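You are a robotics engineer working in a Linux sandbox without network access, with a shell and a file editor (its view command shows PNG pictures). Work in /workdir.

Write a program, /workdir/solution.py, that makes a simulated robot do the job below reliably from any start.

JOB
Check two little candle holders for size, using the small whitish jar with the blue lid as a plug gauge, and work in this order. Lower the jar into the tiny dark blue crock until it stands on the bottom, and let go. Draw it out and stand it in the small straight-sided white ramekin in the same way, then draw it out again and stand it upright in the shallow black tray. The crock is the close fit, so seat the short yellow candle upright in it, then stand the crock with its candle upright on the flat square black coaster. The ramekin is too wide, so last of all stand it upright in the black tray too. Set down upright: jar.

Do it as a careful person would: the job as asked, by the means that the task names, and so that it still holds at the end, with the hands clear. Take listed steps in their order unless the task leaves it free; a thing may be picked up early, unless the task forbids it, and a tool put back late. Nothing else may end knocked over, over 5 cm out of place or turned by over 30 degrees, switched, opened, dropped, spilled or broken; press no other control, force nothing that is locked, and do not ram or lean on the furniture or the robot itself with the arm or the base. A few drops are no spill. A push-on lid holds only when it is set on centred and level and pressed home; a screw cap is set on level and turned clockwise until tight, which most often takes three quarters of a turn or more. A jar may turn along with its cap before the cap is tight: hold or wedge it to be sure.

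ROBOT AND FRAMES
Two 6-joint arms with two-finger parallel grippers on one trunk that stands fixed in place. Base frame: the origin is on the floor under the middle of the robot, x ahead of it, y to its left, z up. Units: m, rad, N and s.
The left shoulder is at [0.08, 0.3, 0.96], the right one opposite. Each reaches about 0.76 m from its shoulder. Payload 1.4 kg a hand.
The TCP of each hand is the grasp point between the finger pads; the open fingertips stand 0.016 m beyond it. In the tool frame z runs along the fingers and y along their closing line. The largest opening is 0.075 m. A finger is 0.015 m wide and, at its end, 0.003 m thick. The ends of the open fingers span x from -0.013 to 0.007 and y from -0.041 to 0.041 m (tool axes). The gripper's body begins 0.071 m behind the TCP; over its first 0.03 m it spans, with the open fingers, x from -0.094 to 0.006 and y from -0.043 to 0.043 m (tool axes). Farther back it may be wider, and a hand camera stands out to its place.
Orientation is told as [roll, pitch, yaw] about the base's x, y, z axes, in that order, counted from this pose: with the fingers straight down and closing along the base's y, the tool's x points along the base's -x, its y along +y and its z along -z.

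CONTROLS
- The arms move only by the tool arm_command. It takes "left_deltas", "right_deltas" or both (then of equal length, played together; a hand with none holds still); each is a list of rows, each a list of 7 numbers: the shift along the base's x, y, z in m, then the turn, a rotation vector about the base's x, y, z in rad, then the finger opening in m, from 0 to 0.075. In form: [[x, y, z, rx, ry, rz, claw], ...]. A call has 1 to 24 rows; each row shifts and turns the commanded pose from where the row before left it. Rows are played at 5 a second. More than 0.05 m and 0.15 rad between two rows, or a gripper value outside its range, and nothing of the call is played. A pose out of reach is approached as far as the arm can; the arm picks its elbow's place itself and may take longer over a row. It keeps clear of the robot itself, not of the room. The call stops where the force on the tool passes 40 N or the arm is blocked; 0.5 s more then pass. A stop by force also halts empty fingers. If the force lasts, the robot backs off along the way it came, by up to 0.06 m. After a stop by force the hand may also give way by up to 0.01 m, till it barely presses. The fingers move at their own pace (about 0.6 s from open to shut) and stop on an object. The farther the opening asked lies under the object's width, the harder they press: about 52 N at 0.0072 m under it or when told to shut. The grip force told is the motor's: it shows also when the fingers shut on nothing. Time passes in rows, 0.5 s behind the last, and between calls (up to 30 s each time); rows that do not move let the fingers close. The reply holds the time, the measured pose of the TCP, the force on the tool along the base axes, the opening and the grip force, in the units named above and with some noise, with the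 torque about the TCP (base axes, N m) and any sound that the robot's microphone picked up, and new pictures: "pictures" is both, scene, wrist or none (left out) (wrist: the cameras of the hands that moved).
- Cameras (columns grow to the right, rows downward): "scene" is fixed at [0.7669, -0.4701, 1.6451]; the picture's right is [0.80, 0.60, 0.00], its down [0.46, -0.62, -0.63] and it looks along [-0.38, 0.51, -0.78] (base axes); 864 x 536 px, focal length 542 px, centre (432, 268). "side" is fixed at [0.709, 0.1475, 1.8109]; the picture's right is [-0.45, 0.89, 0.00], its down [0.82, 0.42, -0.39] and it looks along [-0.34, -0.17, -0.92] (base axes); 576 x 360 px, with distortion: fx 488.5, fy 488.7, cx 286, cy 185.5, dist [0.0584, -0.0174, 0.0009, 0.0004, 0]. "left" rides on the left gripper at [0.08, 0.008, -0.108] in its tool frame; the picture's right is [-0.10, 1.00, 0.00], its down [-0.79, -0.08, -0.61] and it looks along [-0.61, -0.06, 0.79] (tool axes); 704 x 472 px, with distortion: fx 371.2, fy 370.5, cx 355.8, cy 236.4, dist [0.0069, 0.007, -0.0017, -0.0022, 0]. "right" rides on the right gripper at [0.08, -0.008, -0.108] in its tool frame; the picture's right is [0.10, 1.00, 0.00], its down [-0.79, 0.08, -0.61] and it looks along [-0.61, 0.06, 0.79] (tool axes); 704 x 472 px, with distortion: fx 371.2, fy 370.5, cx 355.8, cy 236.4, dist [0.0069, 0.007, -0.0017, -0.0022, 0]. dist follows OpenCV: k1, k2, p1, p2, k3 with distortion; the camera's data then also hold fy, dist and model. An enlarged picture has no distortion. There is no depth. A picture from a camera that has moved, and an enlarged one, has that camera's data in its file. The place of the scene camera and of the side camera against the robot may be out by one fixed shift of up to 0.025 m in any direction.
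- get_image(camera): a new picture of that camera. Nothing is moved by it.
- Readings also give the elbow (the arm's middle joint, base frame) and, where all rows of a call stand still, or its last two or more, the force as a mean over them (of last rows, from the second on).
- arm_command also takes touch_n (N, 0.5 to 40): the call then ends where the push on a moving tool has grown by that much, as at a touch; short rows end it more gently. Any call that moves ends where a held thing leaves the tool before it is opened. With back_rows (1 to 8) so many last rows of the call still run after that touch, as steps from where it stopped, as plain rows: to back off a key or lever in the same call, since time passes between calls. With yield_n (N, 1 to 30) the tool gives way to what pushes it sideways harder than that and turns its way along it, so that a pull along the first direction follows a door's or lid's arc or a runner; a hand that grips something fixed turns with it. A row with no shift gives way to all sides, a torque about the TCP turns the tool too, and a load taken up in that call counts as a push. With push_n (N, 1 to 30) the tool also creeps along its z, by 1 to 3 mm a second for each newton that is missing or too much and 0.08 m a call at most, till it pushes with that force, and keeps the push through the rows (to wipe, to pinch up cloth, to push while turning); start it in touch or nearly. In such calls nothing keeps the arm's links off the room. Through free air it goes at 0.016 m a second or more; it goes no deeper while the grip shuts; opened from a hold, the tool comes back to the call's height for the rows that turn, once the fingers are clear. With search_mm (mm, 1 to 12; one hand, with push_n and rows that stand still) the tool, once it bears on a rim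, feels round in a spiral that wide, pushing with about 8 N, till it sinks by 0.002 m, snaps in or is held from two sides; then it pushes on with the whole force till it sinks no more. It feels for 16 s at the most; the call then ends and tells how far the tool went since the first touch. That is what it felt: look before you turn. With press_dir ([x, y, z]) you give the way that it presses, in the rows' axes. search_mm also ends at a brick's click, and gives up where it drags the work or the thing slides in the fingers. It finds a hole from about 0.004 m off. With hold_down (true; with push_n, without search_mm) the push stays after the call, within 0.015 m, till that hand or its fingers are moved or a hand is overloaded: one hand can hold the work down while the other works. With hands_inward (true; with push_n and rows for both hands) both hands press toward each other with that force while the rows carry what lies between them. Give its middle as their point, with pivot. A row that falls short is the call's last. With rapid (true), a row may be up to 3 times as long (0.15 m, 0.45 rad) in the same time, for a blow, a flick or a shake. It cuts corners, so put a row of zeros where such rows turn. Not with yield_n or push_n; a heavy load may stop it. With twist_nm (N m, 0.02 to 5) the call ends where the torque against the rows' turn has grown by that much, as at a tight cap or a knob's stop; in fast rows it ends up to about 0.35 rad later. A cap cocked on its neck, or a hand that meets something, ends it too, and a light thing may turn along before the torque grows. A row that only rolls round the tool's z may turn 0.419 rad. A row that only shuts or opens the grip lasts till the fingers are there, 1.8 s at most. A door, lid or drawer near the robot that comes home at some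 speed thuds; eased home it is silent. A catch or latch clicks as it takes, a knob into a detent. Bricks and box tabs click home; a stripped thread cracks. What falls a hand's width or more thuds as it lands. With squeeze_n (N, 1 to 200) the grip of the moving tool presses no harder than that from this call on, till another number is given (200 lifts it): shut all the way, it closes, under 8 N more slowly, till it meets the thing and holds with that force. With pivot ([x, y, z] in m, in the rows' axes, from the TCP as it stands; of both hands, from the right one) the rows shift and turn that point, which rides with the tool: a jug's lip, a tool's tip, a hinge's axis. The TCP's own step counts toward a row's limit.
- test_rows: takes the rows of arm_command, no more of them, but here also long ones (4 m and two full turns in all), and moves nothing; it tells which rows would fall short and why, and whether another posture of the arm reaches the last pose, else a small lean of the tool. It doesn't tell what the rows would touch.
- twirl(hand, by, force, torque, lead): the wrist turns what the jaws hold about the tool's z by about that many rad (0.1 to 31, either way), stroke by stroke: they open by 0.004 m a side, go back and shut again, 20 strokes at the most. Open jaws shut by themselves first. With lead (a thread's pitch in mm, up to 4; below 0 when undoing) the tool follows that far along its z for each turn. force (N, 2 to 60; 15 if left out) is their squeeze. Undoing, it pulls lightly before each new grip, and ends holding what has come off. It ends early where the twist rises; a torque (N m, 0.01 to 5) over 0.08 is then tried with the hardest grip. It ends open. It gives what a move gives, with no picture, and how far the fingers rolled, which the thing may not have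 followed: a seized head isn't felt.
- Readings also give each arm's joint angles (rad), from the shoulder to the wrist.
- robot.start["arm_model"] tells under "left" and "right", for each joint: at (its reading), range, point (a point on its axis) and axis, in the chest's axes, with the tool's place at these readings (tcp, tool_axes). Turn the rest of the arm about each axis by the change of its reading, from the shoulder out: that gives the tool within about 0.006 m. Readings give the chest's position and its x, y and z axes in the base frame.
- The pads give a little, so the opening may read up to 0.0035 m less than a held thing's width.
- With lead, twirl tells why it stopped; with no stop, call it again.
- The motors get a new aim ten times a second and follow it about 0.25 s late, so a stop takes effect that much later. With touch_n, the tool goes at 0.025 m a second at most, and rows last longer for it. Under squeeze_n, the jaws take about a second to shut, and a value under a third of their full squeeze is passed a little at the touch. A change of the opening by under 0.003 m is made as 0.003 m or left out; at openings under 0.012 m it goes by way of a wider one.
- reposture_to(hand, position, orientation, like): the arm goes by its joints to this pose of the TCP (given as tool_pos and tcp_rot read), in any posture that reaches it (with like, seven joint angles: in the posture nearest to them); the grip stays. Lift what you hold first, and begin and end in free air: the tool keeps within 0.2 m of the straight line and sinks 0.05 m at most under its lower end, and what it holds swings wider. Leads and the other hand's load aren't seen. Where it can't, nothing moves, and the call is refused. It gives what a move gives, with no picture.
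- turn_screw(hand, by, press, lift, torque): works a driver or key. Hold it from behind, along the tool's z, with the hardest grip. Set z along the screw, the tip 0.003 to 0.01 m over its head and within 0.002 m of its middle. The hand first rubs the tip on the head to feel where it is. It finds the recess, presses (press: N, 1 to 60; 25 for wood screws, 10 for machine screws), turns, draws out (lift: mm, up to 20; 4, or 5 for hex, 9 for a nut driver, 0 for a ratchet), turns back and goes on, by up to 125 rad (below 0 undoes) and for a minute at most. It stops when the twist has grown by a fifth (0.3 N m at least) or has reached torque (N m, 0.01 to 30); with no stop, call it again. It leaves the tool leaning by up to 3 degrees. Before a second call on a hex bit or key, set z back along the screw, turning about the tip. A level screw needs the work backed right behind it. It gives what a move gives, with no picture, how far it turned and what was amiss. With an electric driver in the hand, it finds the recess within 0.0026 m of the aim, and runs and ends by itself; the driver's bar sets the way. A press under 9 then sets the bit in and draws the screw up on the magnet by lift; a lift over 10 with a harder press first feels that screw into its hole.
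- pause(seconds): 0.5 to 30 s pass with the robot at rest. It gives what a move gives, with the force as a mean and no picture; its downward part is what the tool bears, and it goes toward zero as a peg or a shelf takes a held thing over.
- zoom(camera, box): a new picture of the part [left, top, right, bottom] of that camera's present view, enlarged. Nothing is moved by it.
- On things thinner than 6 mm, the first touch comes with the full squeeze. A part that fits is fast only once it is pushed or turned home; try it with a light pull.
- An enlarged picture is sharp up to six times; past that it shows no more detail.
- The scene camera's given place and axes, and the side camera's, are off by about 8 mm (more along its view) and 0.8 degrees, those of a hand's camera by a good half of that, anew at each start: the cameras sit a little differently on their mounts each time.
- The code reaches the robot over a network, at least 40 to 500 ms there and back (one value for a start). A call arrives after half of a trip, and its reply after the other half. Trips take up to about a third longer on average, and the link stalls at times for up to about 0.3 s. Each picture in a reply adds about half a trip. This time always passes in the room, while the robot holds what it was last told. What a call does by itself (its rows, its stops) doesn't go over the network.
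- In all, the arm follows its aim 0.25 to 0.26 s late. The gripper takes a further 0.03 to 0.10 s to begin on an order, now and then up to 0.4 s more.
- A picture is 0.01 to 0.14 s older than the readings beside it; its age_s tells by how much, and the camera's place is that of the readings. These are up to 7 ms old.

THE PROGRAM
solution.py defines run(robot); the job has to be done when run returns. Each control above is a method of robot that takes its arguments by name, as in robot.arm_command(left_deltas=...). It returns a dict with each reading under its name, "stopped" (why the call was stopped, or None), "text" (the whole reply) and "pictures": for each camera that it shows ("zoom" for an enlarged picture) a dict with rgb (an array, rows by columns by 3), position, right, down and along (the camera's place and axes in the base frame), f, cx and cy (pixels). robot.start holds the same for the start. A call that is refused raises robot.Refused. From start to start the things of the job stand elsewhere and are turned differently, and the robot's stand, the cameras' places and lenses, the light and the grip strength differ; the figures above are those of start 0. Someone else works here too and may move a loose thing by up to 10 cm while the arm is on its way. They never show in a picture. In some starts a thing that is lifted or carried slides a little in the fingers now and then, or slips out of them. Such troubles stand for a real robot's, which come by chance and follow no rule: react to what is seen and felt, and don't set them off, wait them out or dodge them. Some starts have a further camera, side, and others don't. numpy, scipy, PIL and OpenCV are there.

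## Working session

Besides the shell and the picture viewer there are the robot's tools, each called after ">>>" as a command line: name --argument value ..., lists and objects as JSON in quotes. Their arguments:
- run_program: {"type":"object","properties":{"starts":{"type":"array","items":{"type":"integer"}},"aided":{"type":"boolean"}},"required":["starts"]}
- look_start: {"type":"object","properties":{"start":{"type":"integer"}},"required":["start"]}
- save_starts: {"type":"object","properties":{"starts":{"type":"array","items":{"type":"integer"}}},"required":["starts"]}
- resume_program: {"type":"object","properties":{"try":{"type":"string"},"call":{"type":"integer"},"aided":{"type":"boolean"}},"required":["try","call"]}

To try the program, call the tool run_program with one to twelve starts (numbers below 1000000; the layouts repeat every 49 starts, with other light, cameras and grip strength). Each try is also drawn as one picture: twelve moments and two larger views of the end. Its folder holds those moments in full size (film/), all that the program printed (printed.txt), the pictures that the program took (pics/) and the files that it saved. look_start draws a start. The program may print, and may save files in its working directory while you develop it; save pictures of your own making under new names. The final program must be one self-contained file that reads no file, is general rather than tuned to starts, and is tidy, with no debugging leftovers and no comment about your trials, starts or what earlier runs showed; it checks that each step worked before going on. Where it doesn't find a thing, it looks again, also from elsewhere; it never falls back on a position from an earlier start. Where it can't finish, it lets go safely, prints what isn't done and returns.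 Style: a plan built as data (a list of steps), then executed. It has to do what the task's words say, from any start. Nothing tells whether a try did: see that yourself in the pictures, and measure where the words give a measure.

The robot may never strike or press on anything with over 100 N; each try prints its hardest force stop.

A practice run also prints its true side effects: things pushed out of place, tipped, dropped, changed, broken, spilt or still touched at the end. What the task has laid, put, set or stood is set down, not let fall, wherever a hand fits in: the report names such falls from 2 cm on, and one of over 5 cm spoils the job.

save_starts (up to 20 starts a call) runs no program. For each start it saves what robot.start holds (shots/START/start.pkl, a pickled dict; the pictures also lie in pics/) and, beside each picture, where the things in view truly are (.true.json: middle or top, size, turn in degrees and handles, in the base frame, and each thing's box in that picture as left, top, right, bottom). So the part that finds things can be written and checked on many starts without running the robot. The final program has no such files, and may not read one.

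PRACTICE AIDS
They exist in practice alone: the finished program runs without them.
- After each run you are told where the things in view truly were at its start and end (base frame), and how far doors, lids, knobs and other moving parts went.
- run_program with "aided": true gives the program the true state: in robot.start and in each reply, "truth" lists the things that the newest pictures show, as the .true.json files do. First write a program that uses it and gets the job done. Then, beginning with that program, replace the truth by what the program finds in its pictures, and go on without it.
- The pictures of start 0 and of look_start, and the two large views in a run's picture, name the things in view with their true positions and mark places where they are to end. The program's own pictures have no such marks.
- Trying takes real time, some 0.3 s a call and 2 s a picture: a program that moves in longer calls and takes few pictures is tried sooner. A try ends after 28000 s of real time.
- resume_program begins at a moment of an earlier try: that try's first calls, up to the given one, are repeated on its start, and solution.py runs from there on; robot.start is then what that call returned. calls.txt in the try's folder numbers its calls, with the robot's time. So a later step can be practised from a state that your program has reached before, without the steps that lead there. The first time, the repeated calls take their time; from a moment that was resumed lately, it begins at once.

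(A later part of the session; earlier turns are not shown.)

```bash
cd /workdir && ls src dev runs | head -100 && wc -l src/*.py && cat src/1_shapes.py src/2_vision.py
```

```text
dev:
__pycache__
a.png
b.png
build.sh
calib.py
calib2.py
cams.pkl
crops.py
d1.py
drop.py
dw.py
dz.py
ed.py
ex.py
fing.pkl
fing.py
fl.py
fl2.py
fp.py
fq.py
grips.py
holds.py
hook.py
kin.py
knock.py
le.py
lib.py
lm.py
m0.png
m12.png
m16.png
m20.png
m24.png
m28.png
m32.png
m36.png
m4.png
m8.png
mo.py
mont.py
mv.py
o0.txt
o1.txt
probe.py
prof.pkl
prof.py
qual.py
qual2.py
ramfit.py
reach.py
relook.py
replay.py
resume.py
rs.sh
sb.sh
shapes.py
src_v1
src_v2
src_v3
src_v4
src_v5
src_v6
src_v7
st.py
t1.py
t2.py
t3.py
t4.py
t5.py
t6.py
t7.py
t8.py
t9.py
tl.py
tp.py
tr.py
true.pkl
ts.py
tz.py
vis.py
wick.py

runs:
003_start0
004_start0
005_start2
005_start6
006_start0
007_start1
007_start2
007_start3
007_start4
007_start5
007_start6
008_start6
009_start3
009_start4
009_start5
009_start6
  236 src/1_shapes.py
  276 src/2_vision.py
  234 src/3_arm.py
  281 src/4_bench.py
  334 src/5_planner.py
  313 src/6_work.py
 1674 total
"""Checks two candle holders with a jar as plug gauge, then puts candle, crock and ramekin in their places.

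The fixed cameras give a rough map of the things. Each hand's camera then fits models of them to the edges
in its pictures, which tells where the hand truly is and how the held thing sits in it. Lengths are in
metres and angles in radians; a pose is a 4 x 4 matrix.
"""
from collections import namedtuple
from contextlib import suppress

import cv2
import numpy as np
from scipy.spatial.transform import Rotation

Step = namedtuple('Step', 'thing onto leave_room_for', defaults=[None])

PLAN = [
    Step('jar', 'crock'),
    Step('jar', 'ramekin'),
    Step('jar', 'tray', leave_room_for='ramekin'),
    Step('candle', 'crock'),
    Step('crock', 'coaster'),
    Step('ramekin', 'tray'),
]

TABLE = 0.88
UP = np.array([0., 0., 1.])


class Setback(Exception):
    """Something did not go as expected; the step is taken up again from a fresh look."""


# ---------------------------------------------------------------- poses

def turn(vector):
    vector = np.array(vector, float)
    if vector.ndim == 1:
        return cv2.Rodrigues(vector)[0]
    return Rotation.from_rotvec(vector.reshape(-1, 3)).as_matrix().reshape(vector.shape + (3,))


def twist_between(start, end):
    """The shift and the turn, along the base's axes, from one pose to another."""
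    return np.r_[(end - start)[:3, 3], Rotation.from_matrix(end[:3, :3] @ start[:3, :3].T).as_rotvec()]


def frame(position=(0, 0, 0), axes=np.eye(3)):
    pose = np.zeros(np.broadcast_shapes(np.shape(position)[:-1], np.shape(axes)[:-2]) + (4, 4))
    pose[..., :3, :3], pose[..., :3, 3], pose[..., 3, 3] = axes, position, 1
    return pose


def inverse(pose):
    axes = np.swapaxes(pose[..., :3, :3], -1, -2)
    return frame(-(axes @ pose[..., :3, 3:])[..., 0], axes)


def apply(pose, points):
    """The points moved by a pose, or by each of a stack of poses."""
    origin = pose[:3, 3] if pose.ndim == 2 else pose[..., None, :3, 3]
    return np.asarray(points) @ np.swapaxes(pose[..., :3, :3], -1, -2) + origin


def twisted(pose, twist, about=np.zeros(3)):
    """The pose shifted and turned along the outer axes; `about` is the centre of the turn in its own frame."""
    twist = np.asarray(twist, float)
    axes = turn(twist[..., 3:]) @ pose[..., :3, :3]
    return frame(pose[..., :3, 3] + twist[..., :3] + (pose[..., :3, :3] - axes) @ about, axes)


def spin(angle):
    return frame(axes=turn(np.multiply.outer(angle, UP)))


def shifted(pose, shift):
    return frame(pose[..., :3, 3] + shift, pose[..., :3, :3])


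def dot(a, b):
    return (a * b).sum(-1)


def angle_between(a, b, axis):
    return np.arctan2(dot(np.cross(a, b), axis), dot(a, b))


def unit(vector):
    return vector / np.maximum(np.linalg.norm(vector, axis=-1, keepdims=True), 1e-12)


def ramp(value, zero, one):
    return np.clip((value - zero) / (one - zero), 0, 1)


def lean(pose):
    return np.arccos(np.clip(pose[2, 2], -1, 1))


def bearing(pose):
    """The direction, seen from above, in which the pose leans."""
    return np.arctan2(pose[1, 2], pose[0, 2])


def upright(pose):
    return lean(pose) < 0.17


def inverted(pose):
    return lean(pose) > np.pi - 0.35


def mm(values):
    return np.array(values, float) / 1000


# ---------------------------------------------------------------- the things

BLUE, YELLOW, WHITE, DARK, GREY, WOOD = range(6)


class Shape:
    """A profile of (radius, height) corners, in mm, swept round an axis or round a rectangular core.

    `creases` are the corners that show as lines, and `paint` gives the colour of the band after a corner.
    """

    def __init__(self, profile, sides, creases, paint, core=(0, 0)):
        self.profile, self.core, self.paint = mm(profile), mm(core), paint
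        self.rim, self.height = self.profile.max(0)
        self.floor = self.profile[-1, 1]
        self.radius = self.rim + np.linalg.norm(self.core)
        self.middle = UP * self.height / 2
        if self.core.any():
            quarter = np.linspace(0, np.pi / 2, sides // 4)
            angles = np.concatenate([quarter + k * np.pi / 2 for k in range(4)])
            hubs = np.repeat([[1, 1], [-1, 1], [-1, -1], [1, -1]], sides // 4, 0) * self.core
        else:
            angles, hubs = np.arange(sides) * 2 * np.pi / sides, np.zeros((sides, 2))
        ring = np.c_[np.cos(angles), np.sin(angles)]
        self.grid = grid = np.array([np.c_[hubs * (r > 0) + r * ring, np.full(sides, z)] for r, z in self.profile])
        corners = np.c_[[[1, 1], [-1, 1], [-1, -1], [1, -1]] * (self.core + self.rim + 0.012), np.zeros(4)]
        border = np.linspace(corners, np.roll(corners, 1, 0), 6, endpoint=False).reshape(-1, 3)
        self.surround = border if self.core.any() else border[:0]
        self.after = after = np.roll(grid, -1, 1)
        self.areas = np.cross(after[1:] - grid[:-1], grid[1:] - after[:-1])
        face = np.arange((len(grid) - 1) * sides).reshape(-1, sides)
        rings = np.arange(1, len(grid) - 1)
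        self.ends = np.r_[np.stack([grid[1:-1], after[1:-1]], 2).reshape(-1, 2, 3),
                          np.stack([grid[1:-2], grid[2:-1]], 2).reshape(-1, 2, 3)]
        self.faces = np.r_[np.stack([face[:-1], face[1:]], 2).reshape(-1, 2),
                           np.stack([np.roll(face, 1, 1)[1:-1], face[1:-1]], 2).reshape(-1, 2)]
        self.crease = np.r_[np.repeat(np.isin(rings, creases), sides), np.zeros((len(rings) - 1) * sides, bool)]
        section = np.zeros((int(self.height * 4000) + 12, int(self.rim * 4000) + 12), np.uint8)
        flats = 1 if self.core.any() else np.cos(np.pi / sides)
        cv2.fillPoly(section, [np.round(self.profile * [flats, 1] * 4000 + [0, 4]).astype(np.int32)], 1)
        self.section = cv2.erode(section, np.ones((3, 3), np.uint8)).astype(bool)

    def lowest(self, place):
        return apply(place, self.grid.reshape(-1, 3))[:, 2].min()

    def toppled(self, count, tilt=np.pi / 2):
        """Poses in which the thing lies or leans over the origin, in so many directions."""
        pose = frame(axes=turn([0, tilt, 0])) @ frame(-self.middle)
        return spin(np.arange(count) * 2 * np.pi / count) @ shifted(pose, -UP * self.lowest(pose))

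    def off_axis(self, points):
        beyond = np.maximum(np.abs(points[..., :2]) - self.core, 0)
        return np.hypot(beyond[..., 0], beyond[..., 1])

    def distance(self, points):
        """Roughly how far the points lie from the thing; only a tray counts as open on top."""
        off, z = self.off_axis(points), points[..., 2]
        aside, above = off - self.rim, np.maximum(z - self.height, -z)
        if self.core.any() and self.floor < self.height:
            inside = np.minimum(np.hypot(self.inset(points), np.maximum(above, 0)), z - self.floor)
            return np.where(off < self.profile[-2, 0], inside, np.hypot(np.maximum(aside, 0), np.maximum(above, 0)))
        return np.hypot(np.maximum(aside, 0), np.maximum(above, 0)) + np.minimum(np.maximum(aside, above), 0)

    def inset(self, points):
        """How far inside the edge of the floor the points lie, seen from above."""
        inward = np.maximum((self.core - np.abs(points[..., :2])).min(-1), 0)
        return self.profile[-2, 0] - self.off_axis(points) + inward

    def hides(self, points, eye):
        """Which of the points this shape hides from the eye, all in its own frame."""
        way = unit(eye - points)
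        size = np.hypot(self.radius, self.height / 2)
        nearest = np.einsum('ij,ij->i', self.middle - points, way)
        near = np.linalg.norm(points + way * nearest[:, None] - self.middle, axis=1) < size
        steps = np.maximum(nearest[near] - size, 0.001)[:, None] + np.arange(0, 2 * size, 0.0015)
        probes = points[near, None] + way[near, None] * steps[..., None]
        rows, cols = self.section.shape
        solid = self.section[np.clip(np.round(probes[..., 2] * 4000).astype(int) + 4, 0, rows - 1),
                             np.minimum(np.round(self.off_axis(probes) * 4000).astype(int), cols - 1)]
        hidden = np.zeros(len(points), bool)
        hidden[near] = (solid & (steps < np.linalg.norm(eye - points[near], axis=1)[:, None])).any(1)
        return hidden

    def edges(self, eye, count):
        """Points on the outlines and creases that face the eye, and the edge's direction at each."""
        facing = np.einsum('ijk,ik->ij', self.areas.reshape(-1, 3)[self.faces], eye - self.ends.mean(1)) > 0
        ends = self.ends[(facing[:, 0] != facing[:, 1]) | (self.crease & facing.all(1))]
        total = np.cumsum(np.linalg.norm(ends[:, 1] - ends[:, 0], axis=1))
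        at = np.arange(0.5, count) * total[-1] / count
        k = np.searchsorted(total, at)
        way = unit(ends[k, 1] - ends[k, 0])
        points = ends[k, 1] - way * (total[k] - at)[:, None]
        seen = ~self.hides(points, eye)
        return points[seen], way[seen]

    def spots(self, eye, count):
        """Points on the coloured faces that the eye sees, and the colour of each."""
        paint = np.array([self.paint.get(band, -1) for band in range(len(self.areas))])
        shown = np.maximum(np.einsum('ijk,ijk->ij', self.areas, eye - self.grid[1:]), 0) * (paint >= 0)[:, None]
        total = np.cumsum(shown)
        band, side = np.unravel_index(np.searchsorted(total, np.arange(0.5, count) * total[-1] / count), shown.shape)
        s, t = np.random.default_rng(0).uniform(0.15, 0.85, (2, count, 1))
        low, high = (self.grid[b, side] * (1 - s) + self.after[b, side] * s for b in (band, band + 1))
        points = np.r_[low * (1 - t) + high * t, self.surround]
        colours = np.r_[paint[band], np.full(len(self.surround), WOOD)]
        seen = ~self.hides(points, eye) & (colours >= 0)
        return points[seen], colours[seen]


SHAPES = {
    'crock': Shape([(0, 0), (22.2, 0), (25.1, 2.1), (27.85, 54.5), (25.7, 56), (23.7, 54.5), (22, 6), (0, 6)],
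                   32, [3, 5], {2: BLUE, 3: BLUE, 4: BLUE, 5: BLUE}),
    'ramekin': Shape([(0, 0), (36.1, 0), (36.1, 35.3), (32, 38.2), (27.7, 35.3), (27.7, 8), (0, 8)],
                     32, [2, 4], {2: WHITE, 3: WHITE, 4: WHITE}),
    'jar': Shape([(0, 0), (19, 0), (21.2, 2.6), (21.2, 57.6), (18, 62.9), (18.6, 63), (18.6, 74.6), (0, 74.6)],
                 12, [5, 6], {5: BLUE, 6: BLUE}),
    'candle': Shape([(0, 0), (20, 0), (20, 49.5), (0, 49.5)], 12, [2], {1: YELLOW, 2: YELLOW}),
    'tray': Shape([(0, 0), (9, 0), (11.5, 2.7), (12, 23.5), (10.5, 24.4), (9, 23.5), (8, 3.6), (0, 3.6)],
                  16, [], {2: DARK, 3: DARK, 4: DARK, 5: DARK, 6: GREY}, core=(98, 53)),
    'coaster': Shape([(0, 0), (4.8, 0), (4.8, 6.4), (1.2, 7.8), (0, 7.8)], 12, [], {3: DARK}, core=(40, 40)),
}


# ---------------------------------------------------------------- pictures

DIRECTIONS = 12
UNKNOWN = 0.25
Match = namedtuple('Match', 'quality shown edges')


class View:
    """A picture with its camera. Points and poses are given in the camera's frame."""

    def __init__(self, picture, enlarged=False):
        self.enlarged = enlarged
        u, _, v = np.linalg.svd(np.c_[picture['right'], picture['down'], picture['along']])
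        self.pose = frame(picture['position'], u @ v)
        self.focal = np.array([picture['f'], picture.get('fy', picture['f'])])
        self.centre = np.array([picture['cx'], picture['cy']]) - 0.5
        self.dist = picture.get('dist', np.zeros(5))
        self.size = np.array(picture['rgb'].shape[1::-1])
        smooth = cv2.GaussianBlur(picture['rgb'].astype(np.float32) / 255, (0, 0), 0.8)
        self.lab = cv2.cvtColor(smooth, cv2.COLOR_RGB2Lab)
        self.bright = np.percentile(self.lab[::4, ::4, 0], 85)
        self.contrast = np.float32([1, 1.5, 1.5]) * np.float32(np.clip(80 / self.bright, 1, 2))
        self.blocked = np.zeros(self.size[::-1], np.uint8)
        self.stacks = {}

    def pixels(self, points):
        xy = np.clip(points[..., :2] / np.maximum(points[..., 2:], 1e-4), -3, 3)
        k1, k2, p1, p2, _ = self.dist
        x, y = xy[..., 0], xy[..., 1]
        r2 = np.minimum(x * x + y * y, 2)
        gain = 1 + k1 * r2 + k2 * r2 * r2
        bent = np.stack([x * gain + 2 * p1 * x * y + p2 * (r2 + 2 * x * x),
                         y * gain + 2 * p2 * x * y + p1 * (r2 + 2 * y * y)], -1)
        return bent * self.focal + self.centre

    def usable(self, pixels):
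        inside = ((pixels > 2) & (pixels < self.size - 3)).all(-1)
        at = np.clip(np.round(pixels).astype(int), 0, self.size - 1)
        return inside & (self.blocked[at[..., 1], at[..., 0]] == 0)

    def colours(self, pixels):
        if not pixels.size:
            return np.zeros(pixels.shape[:-1] + (3,))
        flat = pixels.reshape(len(pixels), -1, 2).astype(np.float32)
        found = cv2.remap(self.lab, flat, None, cv2.INTER_LINEAR, borderMode=cv2.BORDER_REPLICATE)
        return found.reshape(pixels.shape[:-1] + (3,))

    def likeness(self, lab):
        """How much each colour looks blue, yellow, white, dark, grey and like wood, from 0 to 1."""
        light = lab[..., 0] / self.bright
        red, warm = lab[..., 1] / (lab[..., 0] + 16), lab[..., 2] / (lab[..., 0] + 16)
        return np.array([ramp(warm, 0.02, -0.1),
                         ramp(warm - 1.2 * red, 0.26, 0.38),
                         ramp(warm, 0.24, 0.15) * ramp(warm, -0.15, -0.05) * ramp(light, 0.35, 0.55),
                         ramp(light, 0.85, 0.6) * ramp(np.abs(warm), 0.22, 0.12),
                         ramp(np.abs(warm), 0.2, 0.12),
                         ramp(light, 0.4, 0.6) * ramp(warm, 0.06, 0.14)])

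    def stack(self, shrink):
        """Maps at a reduced size: the edges in each direction, then the colours."""
        if shrink not in self.stacks:
            small = cv2.resize(self.lab, None, fx=1 / shrink, fy=1 / shrink, interpolation=cv2.INTER_AREA)
            gx, gy = (cv2.Sobel(small * self.contrast, -1, dx, 1 - dx) / 8 for dx in (1, 0))
            xx, xy, yy = (gx * gx).sum(2), (gx * gy).sum(2), (gy * gy).sum(2)
            angles = (np.arange(DIRECTIONS, dtype=np.float32) * np.pi / DIRECTIONS)[:, None, None]
            c, s = np.cos(angles), np.sin(angles)
            energy = np.sqrt(np.maximum(xx * c * c + 2 * xy * c * s + yy * s * s, 0))
            lead = np.maximum(energy - 2 * np.roll(energy, DIRECTIONS // 2, 0), 0)
            edges = [(e + cv2.dilate(e, np.ones((3, 3), np.uint8))) / 2 for e in lead / (lead + 3)]
            blocked = cv2.resize(self.blocked, small.shape[1::-1], interpolation=cv2.INTER_NEAREST) > 0
            maps = np.where(blocked, UNKNOWN, np.concatenate([edges, self.likeness(small)])).astype(np.float32)
            self.stacks[shrink] = np.pad(maps, ((0, 0), (1, 1), (1, 1)), constant_values=UNKNOWN)
        return self.stacks[shrink]

    def lookup(self, pixels, layers, shrink):
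        maps = self.stack(shrink)
        at = np.clip(np.round((pixels + 0.5) / shrink + 0.5).astype(int), 0, np.array(maps.shape[:0:-1]) - 1)
        return maps[layers, at[..., 1], at[..., 0]]

    def nearest_edge(self, pixels, along, reach):
        """The normal at each pixel, the offset along it to the likeliest edge within reach, and a trust in it."""
        across = along[:, ::-1] * [1, -1]
        steps = np.arange(-np.ceil(reach) - 2, np.ceil(reach) + 2.1, 0.5)
        lines = (pixels[:, None, None] + across[:, None, None] * steps[:, None, None]
                 + along[:, None, None] * np.arange(-2, 3)[:, None])
        profile = self.colours(lines).mean(2) * self.contrast
        slope = np.linalg.norm(profile[:, 2:] - profile[:, :-2], axis=2)
        left, mid, right, steps = slope[:, :-2], slope[:, 1:-1], slope[:, 2:], steps[2:-2]
        peak = (mid >= left) & (mid > right) & self.usable(lines[:, 2:-2, 2])
        merit = np.where(peak, np.sqrt(mid) * np.exp(-0.5 * (steps / (0.7 * reach)) ** 2), 0)
        rows, best = np.arange(len(pixels)), merit.argmax(1)
        a, b, c = left[rows, best], mid[rows, best], right[rows, best]
        offset = steps[best] + 0.25 * np.clip((c - a) / np.maximum(2 * b - a - c, 1e-6), -1, 1)
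        return across, offset, np.where(merit[rows, best] > 0, ramp(b, 0, 5) ** 2, 0)


def uncovered(points, items, skip):
    """Which points (in the camera's frame) none of the (shape, pose) items hides, but for the one skipped."""
    free = points[:, 2] > 0.02
    for k, (shape, pose) in enumerate(items):
        if k != skip and free.any():
            back = inverse(pose)
            free[free] = ~shape.hides(apply(back, points[free]), back[:3, 3])
    return free


def outline(view, items, k, count=260):
    """The edge points of item k that no item hides: in its own frame, as pixels, and their direction there."""
    shape, pose = items[k]
    points, way = shape.edges(inverse(pose)[:3, 3], count)
    free = uncovered(apply(pose, points), items, k)
    pixels = view.pixels(apply(pose, points[free]))
    return points[free], pixels, unit(view.pixels(apply(pose, points[free] + way[free] * 1e-4)) - pixels)


def pattern(view, items, wanted, count=120):
    """What to look for in the maps of a view to find the wanted items: points, map layers and weights."""
    points, layers, weights = [], [], []
    for k in wanted:
        shape, pose = items[k]
        edge, _, along = outline(view, items, k, count)
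        spots, paint = shape.spots(inverse(pose)[:3, 3], count // 3)
        free = uncovered(apply(pose, spots), items, k)
        normal = np.round(np.arctan2(-along[:, 0], along[:, 1]) / np.pi * DIRECTIONS).astype(int) % DIRECTIONS
        points += [apply(pose, edge), apply(pose, spots[free])]
        layers += [normal, DIRECTIONS + paint[free]]
        weights += [np.full(len(edge), 0.65 / max(len(edge), 1)), np.full(free.sum(), 0.35 / max(free.sum(), 1))]
    return np.concatenate(points), np.concatenate(layers), np.concatenate(weights) / len(wanted)


def peaks(score, count, spacing=7):
    rows, cols = np.nonzero(score >= cv2.dilate(score, np.ones((spacing, spacing), np.uint8)))
    return [(score[rows[k], cols[k]], rows[k], cols[k]) for k in np.argsort(-score[rows, cols])[:count]]


def slide(view, items, wanted, angle, stretches, count):
    """The shifts of the wanted items, across the view and along it, that lay them best on the picture."""
    shrink = 2 if angle < 0.12 else 3
    points, layers, weights = pattern(view, items, wanted)
    shape, pose = items[wanted[0]]
    middle = apply(pose, shape.middle)
    steps = np.arange(-int(angle * view.focal[0] / shrink), int(angle * view.focal[0] / shrink) + 1) * shrink
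    shifts = np.stack(np.meshgrid(steps, steps), -1)
    found = []
    for stretch in stretches:
        pixels = view.pixels(points + middle * stretch)
        score = np.array([view.lookup(pixels + row[:, None], layers, shrink) @ weights for row in shifts], np.float32)
        for merit, row, col in peaks(score, count):
            across = np.r_[shifts[row, col] / view.focal, 0] * middle[2] * (1 + stretch)
            found.append((merit, middle * stretch + across))
    return [shift for _, shift in sorted(found, key=lambda entry: -entry[0])[:count]]


def sweep(view, camera, group, poses, box, count):
    """Where in a box of the table a group of items, turned as one of the poses, looks likeliest."""
    back, size = inverse(camera), group[0][0].radius
    step = np.clip(size / 15, 0.0025, 0.0075)
    centres = [np.array([x, y, 0]) for x in np.arange(box[0] + 0.06, box[1] + 0.06, 0.12)
               for y in np.arange(box[2] + 0.06, box[3] + 0.06, 0.12)]
    side = np.arange(-0.06, 0.06, step)
    tile = np.stack([*np.meshgrid(side, side), np.zeros((len(side),) * 2)], -1)
    found = []
    for centre in centres:
        middle = apply(back, centre + UP * TABLE)
        if (np.abs(view.pixels(middle) / view.size - 0.5) > 0.6).any():
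            continue
        shrink = max(1, int(round(view.focal[0] * step / middle[2] / 1.3)))
        moves = tile @ back[:3, :3].T
        for k, pose in enumerate(poses):
            items = [(shape, back @ shifted(pose, centre) @ seat) for shape, seat in group]
            points, layers, weights = pattern(view, items, range(len(items)), 75)
            tint = layers >= DIRECTIONS

            def merits(moves, part):
                return view.lookup(view.pixels(moves[..., None, :] + points[part]), layers[part], shrink) @ weights[part]

            if k == 0 and merits(2 * moves, tint).max() < 0.15 * weights[tint].sum():
                break
            score = merits(moves, tint)
            likely = score > 0.45 * weights[tint].sum()
            score[likely] += merits(moves[likely], ~tint)
            found += [(merit, shifted(pose, centre + tile[row, col]))
                      for merit, row, col in peaks(score.astype(np.float32), 2)]
    chosen = []
    for _, pose in sorted(found, key=lambda entry: -entry[0]):
        if len(chosen) < count and all(np.linalg.norm((pose - other)[:2, 3]) > 0.4 * size for other in chosen):
            chosen.append(pose)
    return chosen


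def settle(misses, x, sigma, trust, reach):
    """One robust least-squares step on parameters x with priors of width sigma round zero."""
    miss = misses(x)
    slopes = np.array([(misses(x + d) - miss) * 1e3 for d in np.diag(sigma * 1e-3)]).T
    step, scale = np.zeros(len(x)), max(0.25 * reach, 0.5)
    for width in (2, 1.4, 1, 1):
        weight = trust / (1 + ((miss + slopes @ step) / (width * scale)) ** 2) ** 2 / (1 + 2 * scale) ** 2
        normal = slopes.T @ (slopes * weight[:, None]) + np.eye(len(x))
        step = -np.linalg.solve(normal, slopes.T @ (weight * miss) + x / sigma)
    return x + step * sigma, np.linalg.inv(normal)


def fit(view, scene, wanted, sigma, reaches, start=None):
    """The parameters x that lay the wanted ones of the items `scene(x)` on the edges in the picture.

    Their covariance, in units of sigma, comes second.
    """
    sigma = np.asarray(sigma, float)
    x, doubt = np.zeros(len(sigma)) if start is None else np.array(start, float), np.eye(len(sigma))
    for reach in reaches:
        items = scene(x)
        lines = [outline(view, items, k) for k in wanted]
        pixels, along = (np.concatenate([line[part] for line in lines]) for part in (1, 2))
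        seen = view.usable(pixels)
        if seen.sum() < 5:
            break
        across, offset, trust = view.nearest_edge(pixels[seen], along[seen], reach)

        def misses(x):
            items = scene(x)
            points = np.concatenate([apply(items[k][1], line[0]) for k, line in zip(wanted, lines)])
            return np.einsum('ij,ij->i', view.pixels(points[seen]) - pixels[seen], across) - offset

        x, doubt = settle(misses, x, sigma, trust, reach)
    return x, doubt


def share_shown(view, items, k):
    shape, pose = items[k]
    return view.usable(outline(view, items, k, 80)[1]).sum() / max(len(shape.edges(inverse(pose)[:3, 3], 80)[0]), 1)


def match(view, items, k):
    """How well item k agrees with the picture in edges and colour, and what share of its edges can be seen."""
    shape, pose = items[k]
    _, pixels, along = outline(view, items, k)
    seen = view.usable(pixels)
    if seen.sum() < 10:
        return Match(0, 0, 0)
    _, offset, trust = view.nearest_edge(pixels[seen], along[seen], 3)
    spots, paint = shape.spots(inverse(pose)[:3, 3], 120)
    spots = apply(pose, spots)
    free = uncovered(spots, items, k) & view.usable(view.pixels(spots))
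    tint = 1
    if free.sum() > 5:
        likeness = view.likeness(view.colours(view.pixels(spots[free])))[paint[free], np.arange(free.sum())]
        around = paint[free] == WOOD
        tint = np.prod([ramp(likeness[part].mean(), 0.05, full) for part, full in ((~around, 0.5), (around, 0.75))
                        if part.any()])
    edges = np.mean(np.sqrt(trust) * ramp(np.abs(offset), 1.8, 0.8))
    return Match(edges * tint, share_shown(view, items, k), edges)


def seek(view, scene, wanted, sigma, start):
    """Like `fit`, but searches all of the picture that sigma allows for the wanted items."""
    def middle(x):
        shape, pose = scene(x)[wanted[0]]
        return apply(pose, shape.middle)

    here = middle(start)
    slopes = np.array([(middle(start + d) - here) * 1e3 for d in np.diag(sigma * 1e-3)]).T
    along = np.linalg.norm(unit(here) @ slopes) / np.linalg.norm(here)
    across = np.linalg.norm(np.cross(unit(here), slopes.T)) / np.linalg.norm(here)
    stretches = np.arange(-int(50 * along), int(50 * along) + 1) * 0.05
    shifts = [np.zeros(3)] + slide(view, scene(start), wanted, np.clip(2.5 * across, 0.04, 0.35), stretches, 3)
    reaches = (24, 18, 14, 11, 8, 5, 3, 2) if len(wanted) > 2 else (8, 5, 3, 2)
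    tries = [fit(view, scene, wanted, sigma, reaches, start + sigma * (np.linalg.pinv(slopes) @ shift))[0]
             for shift in shifts]

    def merit(x):
        agreements = [match(view, scene(x), k) for k in wanted]
        return sum(quality * min(1, 0.5 + 2 * shown) for quality, shown, _ in agreements) - 0.004 * np.sum((x / sigma) ** 2)

    return max(tries, key=merit)
```

```bash
cd /workdir && cat src/4_bench.py
```

```text
# ---------------------------------------------------------------- the map of the things

AREA = (0.05, 0.89, -0.6, 0.72)
HOLDERS = ['crock', 'ramekin', 'coaster', 'tray']
SNUG = HOLDERS[:2]
SURE = {'ramekin': 0.7, 'crock': 0.58, 'candle': 0.74, 'jar': 0.66, 'tray': 0.58, 'coaster': 0.76}
SURE_ENLARGED = 0.6
SLIDES = mm([0, 12, 24, 36])
LEANS = np.radians([90, 65, 40, 115])
YAWS = {'tray': np.arange(20) * np.pi / 20, 'coaster': np.arange(6) * np.pi / 12}
WICK = mm(np.mgrid[-3:3.1:0.4, -3:3.1:0.4, 50:53.1:1.5].reshape(3, -1).T)


def alike(place, other):
    return np.linalg.norm((place - other)[:3, 3]) < 0.02 and place[:3, 2] @ other[:3, 2] > 0.9


class Bench:
    """Where the things are that are not in a hand.

    A thing in `refuted` has gone astray and may have toppled; its entry lists where it was sought in vain.
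    """

    def __init__(self, robot, hands):
        self.robot, self.hands, self.places, self.refuted, self.leniency = robot, hands, {}, {}, 0
        self.first_view = self.last_view = View(robot.start['pictures']['scene'])
        self.camera = self.first_view.pose

    def holder(self, name, place):
        """What the thing is in or on if it is at this place; None for the table."""
        for other in HOLDERS[HOLDERS.index(name) + 1 if name in HOLDERS else 0:]:
            if other in self.places:
                shape, there = SHAPES[other], self.places[other]
                middle = apply(inverse(there) @ place, SHAPES[name].middle)
                if shape.inset(middle) > 0 and (upright(there) or 0 < middle[2] < shape.height):
                    return other

    def level(self, holder):
        return self.places[holder][2, 3] + SHAPES[holder].floor if holder else TABLE

    def rested(self, name, place):
        """The place brought down onto what is under it, and straightened if it is nearly upright."""
        if upright(place):
            place = frame(place[:3, 3]) @ spin(np.arctan2(place[1, 0], place[0, 0]))
        return shifted(place, UP * (self.level(self.holder(name, place)) - SHAPES[name].lowest(place)))

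    def depth(self, name, place):
        """How far the thing has to rise from this place to be clear of what it stands in."""
        holder = self.holder(name, place)
        return SHAPES[holder].height - SHAPES[holder].floor if holder else 0

    def group(self, name):
        """The thing and what stands in it and goes along with it, each with its pose in the thing's frame."""
        riders = [other for other, place in self.places.items() if self.holder(other, place) == name and name in SNUG]
        return {name: np.eye(4), **{other: inverse(self.places[name]) @ self.places[other] for other in riders}}

    def carrier(self, name):
        """The thing itself, or the holder that it stands snugly in."""
        holder = self.holder(name, self.places[name]) if name else None
        return holder if holder in SNUG else name

    def possible(self, name, place, others):
        """Whether the thing can be at this place, given where the others are."""
        shape, holder = SHAPES[name], self.holder(name, place)
        if holder in SNUG:
            fits = shape.radius < SHAPES[holder].rim - 0.005 and abs(place[:3, 2] @ self.places[holder][:3, 2]) > 0.9
        else:
            fits = not holder or name not in YAWS
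        kernel = apply(place, 0.4 * shape.middle + 0.6 * shape.grid.reshape(-1, 3))
        return fits and (name in HOLDERS or all(SHAPES[other].distance(apply(inverse(there), kernel)).min() > 0
                                                for other, there in others.items() if other != holder))

    def novelty(self, name, place):
        """From 0 to 1, how far this place looks otherwise than at first; it has to if the thing has toppled there."""
        axis = np.outer(np.linspace(0.2, 1.8, 9), SHAPES[name].middle)
        pixels = self.first_view.pixels(apply(inverse(self.camera) @ place, axis))
        change = (self.last_view.colours(pixels) - self.first_view.colours(pixels)) * self.first_view.contrast
        return ramp(ramp(np.linalg.norm(change, axis=1), 4, 10).mean(), 0.1, 0.4)

    def unsteady(self, name):
        return name in self.refuted and name not in YAWS

    def missed(self, name):
        """Notes that the thing is not where the map has it, and returns the setback."""
        if name in self.places:
            self.refuted.setdefault(name, []).append(self.places[name])
        return Setback(f'the {name} is not where it should be')

    def put(self, group, place):
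        self.places.update({name: place @ seat for name, seat in group.items()})

    def scene_view(self, about=None):
        """A new picture from the scene camera, with the arms and their loads masked; enlarged if about a point."""
        back, whole = inverse(self.camera), self.first_view
        if about is None:
            view = self.last_view = View(self.robot.get_image(camera='scene')['pictures']['scene'])
        else:
            middle = apply(back, about)
            half = whole.size / 2 / np.clip(middle[2] / whole.focal[0] / 0.0005, 2, 6)
            centre = np.clip(whole.pixels(middle), half, whole.size - half)
            box = np.r_[centre - half, centre + half].astype(int).tolist()
            view = View(self.robot.zoom(camera='scene', box=box)['pictures']['zoom'], enlarged=True)
        for hand in self.hands:
            loads = [apply(hand.pose @ seat, SHAPES[name].middle) for name, seat in hand.load.items()]
            for point in apply(back, [*hand.limbs(hand.pose), *loads]):
                centre = tuple(np.round(view.pixels(point)).astype(int).tolist())
                cv2.circle(view.blocked, centre, int(0.045 * view.focal[0] / max(point[2], 0.1)), 1, -1)
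        return view

    def examine(self, view, camera, group, place):
        """How well a group of things shows near a place, and where it fits the picture best."""
        name, back = next(iter(group)), inverse(camera)
        shape, others = SHAPES[name], {n: p for n, p in self.places.items() if n not in group}

        def scene(x):
            return ([(SHAPES[n], back @ twisted(place, x, shape.middle) @ seat) for n, seat in group.items()]
                    + [(SHAPES[n], back @ p) for n, p in others.items()])

        reaches = (12, 9, 6, 4, 3, 2, 2) if view.enlarged or shape.core.any() else (5, 4, 3, 2, 2)
        tipping = 0.2 if self.unsteady(name) and self.holder(name, place) not in SNUG else 1e-4
        x, _ = fit(view, scene, range(len(group)), [0.02, 0.02, 0.015, tipping, tipping, 0.2], reaches)
        quality, shown, _ = match(view, scene(x), 0)
        found = twisted(place, x, shape.middle)
        ray = apply(found, shape.middle) - camera[:3, 3]
        found = shifted(found, ray * (shape.lowest(place) - shape.lowest(found)) / ray[2])
        credit = self.possible(name, found, others) * (1 if upright(found) else self.novelty(name, found))
        return quality * min(1, shown + 0.45) * credit, found

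    def sightings(self, view, camera, name, box):
        """The likeliest places for the thing in a box of the table, each with its quality; the best comes first."""
        group, shape, on_table = self.group(name), SHAPES[name], frame(UP * TABLE)
        items = [(SHAPES[n], seat) for n, seat in group.items()]
        guesses = sweep(view, camera, items, on_table @ spin(YAWS.get(name, np.zeros(1))), box, 5)
        guesses += [self.places[holder] for holder in SNUG if holder in self.places and name not in HOLDERS]
        if self.unsteady(name):
            box = self.around(self.places[name], 0.24) if box is AREA else box
            tilts = LEANS if view.enlarged else LEANS[:1]
            poses = on_table @ np.concatenate([shape.toppled(16, tilt) for tilt in tilts])
            guesses += [self.places[name], *sweep(view, camera, items, poses, box, 10)]
            if name == 'jar':
                guesses += sweep(view, camera, items, on_table @ shape.toppled(1, np.pi), box, 3)
        found = [self.examine(view, camera, group, self.rested(name, guess)) for guess in guesses]
        found = [(quality - 0.1 * sum(alike(place, other) for other in self.refuted.get(name, ())), place)
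                 for quality, place in found]
        return sorted(found, key=lambda entry: -entry[0])

    def hunt(self, name, leads):
        """The best sighting of a thing that may have toppled, in enlarged parts of the scene camera's view."""
        best, searched = (0, None), []
        for lead in leads:
            middle = apply(lead, SHAPES[name].middle)
            if best[0] < 0.8 and len(searched) < 4 and all(np.abs(middle - other).max() > 0.08 for other in searched):
                view = self.scene_view(about=middle)
                quality, place = self.sightings(view, self.camera, name, self.around(lead, 0.12))[0]
                if quality > best[0]:
                    best = quality, self.wick_up(view, place) if name == 'candle' else place
                searched.append(middle)
        return best

    def find(self, view, camera, name, box, least):
        """Searches a box of the table for the thing, and puts it on the map if it shows well enough."""
        found = self.sightings(view, camera, name, box)
        quality, place = found[0] if found else (0, None)
        if self.unsteady(name):
            leads = [place for quality, place in found if quality > 0.3]
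            closer = self.hunt(name, leads[:1] + [self.places[name]] + leads[1:] if camera is self.camera else leads[:1])
            enough = least - SURE[name] + SURE_ENLARGED
            if closer[0] > enough or camera is self.camera:
                (quality, place), least = closer, enough
        if quality >= least:
            self.put(self.group(name), self.rested(name, place))
        return quality >= least

    def wick_up(self, view, place):
        """The candle's place, turned end for end if the picture shows that its wick is at the other end."""
        ends = [place, place @ twisted(np.eye(4), [0, 0, 0, np.pi, 0, 0], SHAPES['candle'].middle)]
        for near, far in ends, ends[::-1]:
            if unit(apply(inverse(near), self.camera[:3, 3]))[2] > 0.33:
                colours = view.colours(view.pixels(apply(inverse(self.camera) @ near, WICK))) * view.contrast
                return near if np.linalg.norm(colours - np.median(colours, 0), axis=1).max() > 12 else far
        return place

    @staticmethod
    def around(place, reach):
        return np.repeat(place[:2, 3], 2) + [-reach, reach - 0.001] * 2

    def watch(self, view, camera, names, anywhere=False):
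        """Brings the places of the things up to date; returns those that the picture does not show.

        A thing is sought near its place on the map, unless it has none, or is astray and `anywhere` is set.
        """
        unseen = []
        for name in names:
            box, least = AREA, SURE[name] - self.leniency
            if name in self.places and not (anywhere and name in self.refuted):
                group, place = self.group(name), self.places[name]
                quality, found = self.examine(view, camera, group, place)
                if quality >= SURE[name]:
                    if np.linalg.norm(twist_between(place, found) * [1, 1, 0, 0, 0, SHAPES[name].core[0]]) > 0.009:
                        self.put(group, self.rested(name, found))
                    continue
                box, least = self.around(place, 0.12), max(SURE[name], quality + 0.15)
            if not self.find(view, camera, name, box, least):
                unseen.append(name)
        return unseen

    def level_camera(self, view):
        """Corrects the scene camera's height and slant from the sizes and shapes of the things on the table."""
        names = list(self.places)

        def places(x):
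            return [twisted(self.places[n], [a, b, 0, 0, 0, c]) for n, (a, b, c) in zip(names, x[6:].reshape(-1, 3))]

        def scene(x):
            back = inverse(twisted(self.camera, x[:6]))
            return [(SHAPES[n], back @ place) for n, place in zip(names, places(x))]

        x, _ = fit(view, scene, range(len(names)), [0.011] * 3 + [0.008] * 3 + [0.2] * 3 * len(names), (5, 4, 3, 2, 2))
        self.camera, self.places = twisted(self.camera, x[:6]), dict(zip(names, places(x)))

    def look(self, hand, name, loose=False, close=False):
        """Takes a picture with the hand, and corrects the hand's pose, its load and the map by it.

        The named thing has to show in it, unless it is too `close` for that. If `loose`, it is not taken
        to stand level on anything.
        """
        view, pose, spread = hand.view(), hand.pose, hand.spread()
        back = inverse(pose @ hand.mount)
        near = [n for n, place in self.places.items() if n == name or self.within_view(view, n, back @ place)]
        root = self.carrier(name)
        seats, names, held = hand.load, list(hand.load) + near, len(hand.load)
        sigma = np.concatenate([np.ones(6), [0.004, 0.001, 0.004, 0.015, 0.06, 0.015, 0.2]]
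                               + [[0.004, 0.004, 0.006, 0.08, 0.08, 0.2] if (loose and n == name) or self.unsteady(n) else
                                  [0.003, 0.003, 0.0003, 0.001, 0.001, 0.02 if n in YAWS else 0.2] for n in near])

        def load(x):
            slip = twisted(np.eye(4), x[6:12])
            return {n: slip @ seat @ spin(x[12]) for n, seat in seats.items()}

        def places(x):
            return {n: twisted(self.places[n], t, SHAPES[n].middle) for n, t in zip(near, x[13:].reshape(-1, 6))}

        def scene(x):
            back = inverse(twisted(pose, spread @ x[:6]) @ hand.mount)
            return ([(SHAPES[n], inverse(hand.mount) @ seat) for n, seat in load(x).items()]
                    + [(SHAPES[n], back @ place) for n, place in places(x).items()])

        x, target = np.zeros(len(sigma)), [names.index(n) for n in self.group(root) if n in names]
        if held:
            tries = []
            for slide in SLIDES:
                start = np.r_[x[:6], -slide * pose[2, :3], x[9:]]
                tries.append(seek(view, scene, range(held), sigma * (1 + slide / 0.02), start))
                if match(view, scene(tries[-1]), 0).edges > 0.8:
                    break
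            seats = load(max(tries, key=lambda x: sum(match(view, scene(x), 0)[::2])))
        if near and not hand.looks:
            x = seek(view, scene, sorted(range(len(names)), key=lambda k: -share_shown(view, scene(x), k)), sigma, x)
        elif target and close and share_shown(view, scene(x), target[0]) < 0.25:
            name = None
        elif target:
            x = seek(view, scene, target, sigma, x)
        x, _ = fit(view, scene, range(len(names)), sigma, (8, 5, 3), x)
        agreeing = [k for k in range(len(names)) if k < held or k in target or match(view, scene(x), k).quality > 0.4]
        x, doubt = fit(view, scene, agreeing, sigma, (3, 2, 2), x) if agreeing else (x, np.eye(len(x)))
        if not hand.looks and len(agreeing) < 2:
            raise Setback(f'the {hand.side} hand cannot take its bearings')
        for n in filter(None, (hand.held, name)):
            if match(view, scene(x), names.index(n)).edges < 0.57 - self.leniency:
                raise self.missed(n)
        hand.learn(x[:6], doubt[:6, :6])
        hand.load = load(x)
        self.places.update(places(x))

    @staticmethod
    def within_view(view, name, pose):
        middle = apply(pose, SHAPES[name].middle)
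        margin = view.focal[0] * SHAPES[name].radius / max(middle[2], 0.05)
        return middle[2] > 0.03 and (np.abs(view.pixels(middle) - view.size / 2) < view.size / 2 + margin).all()
```

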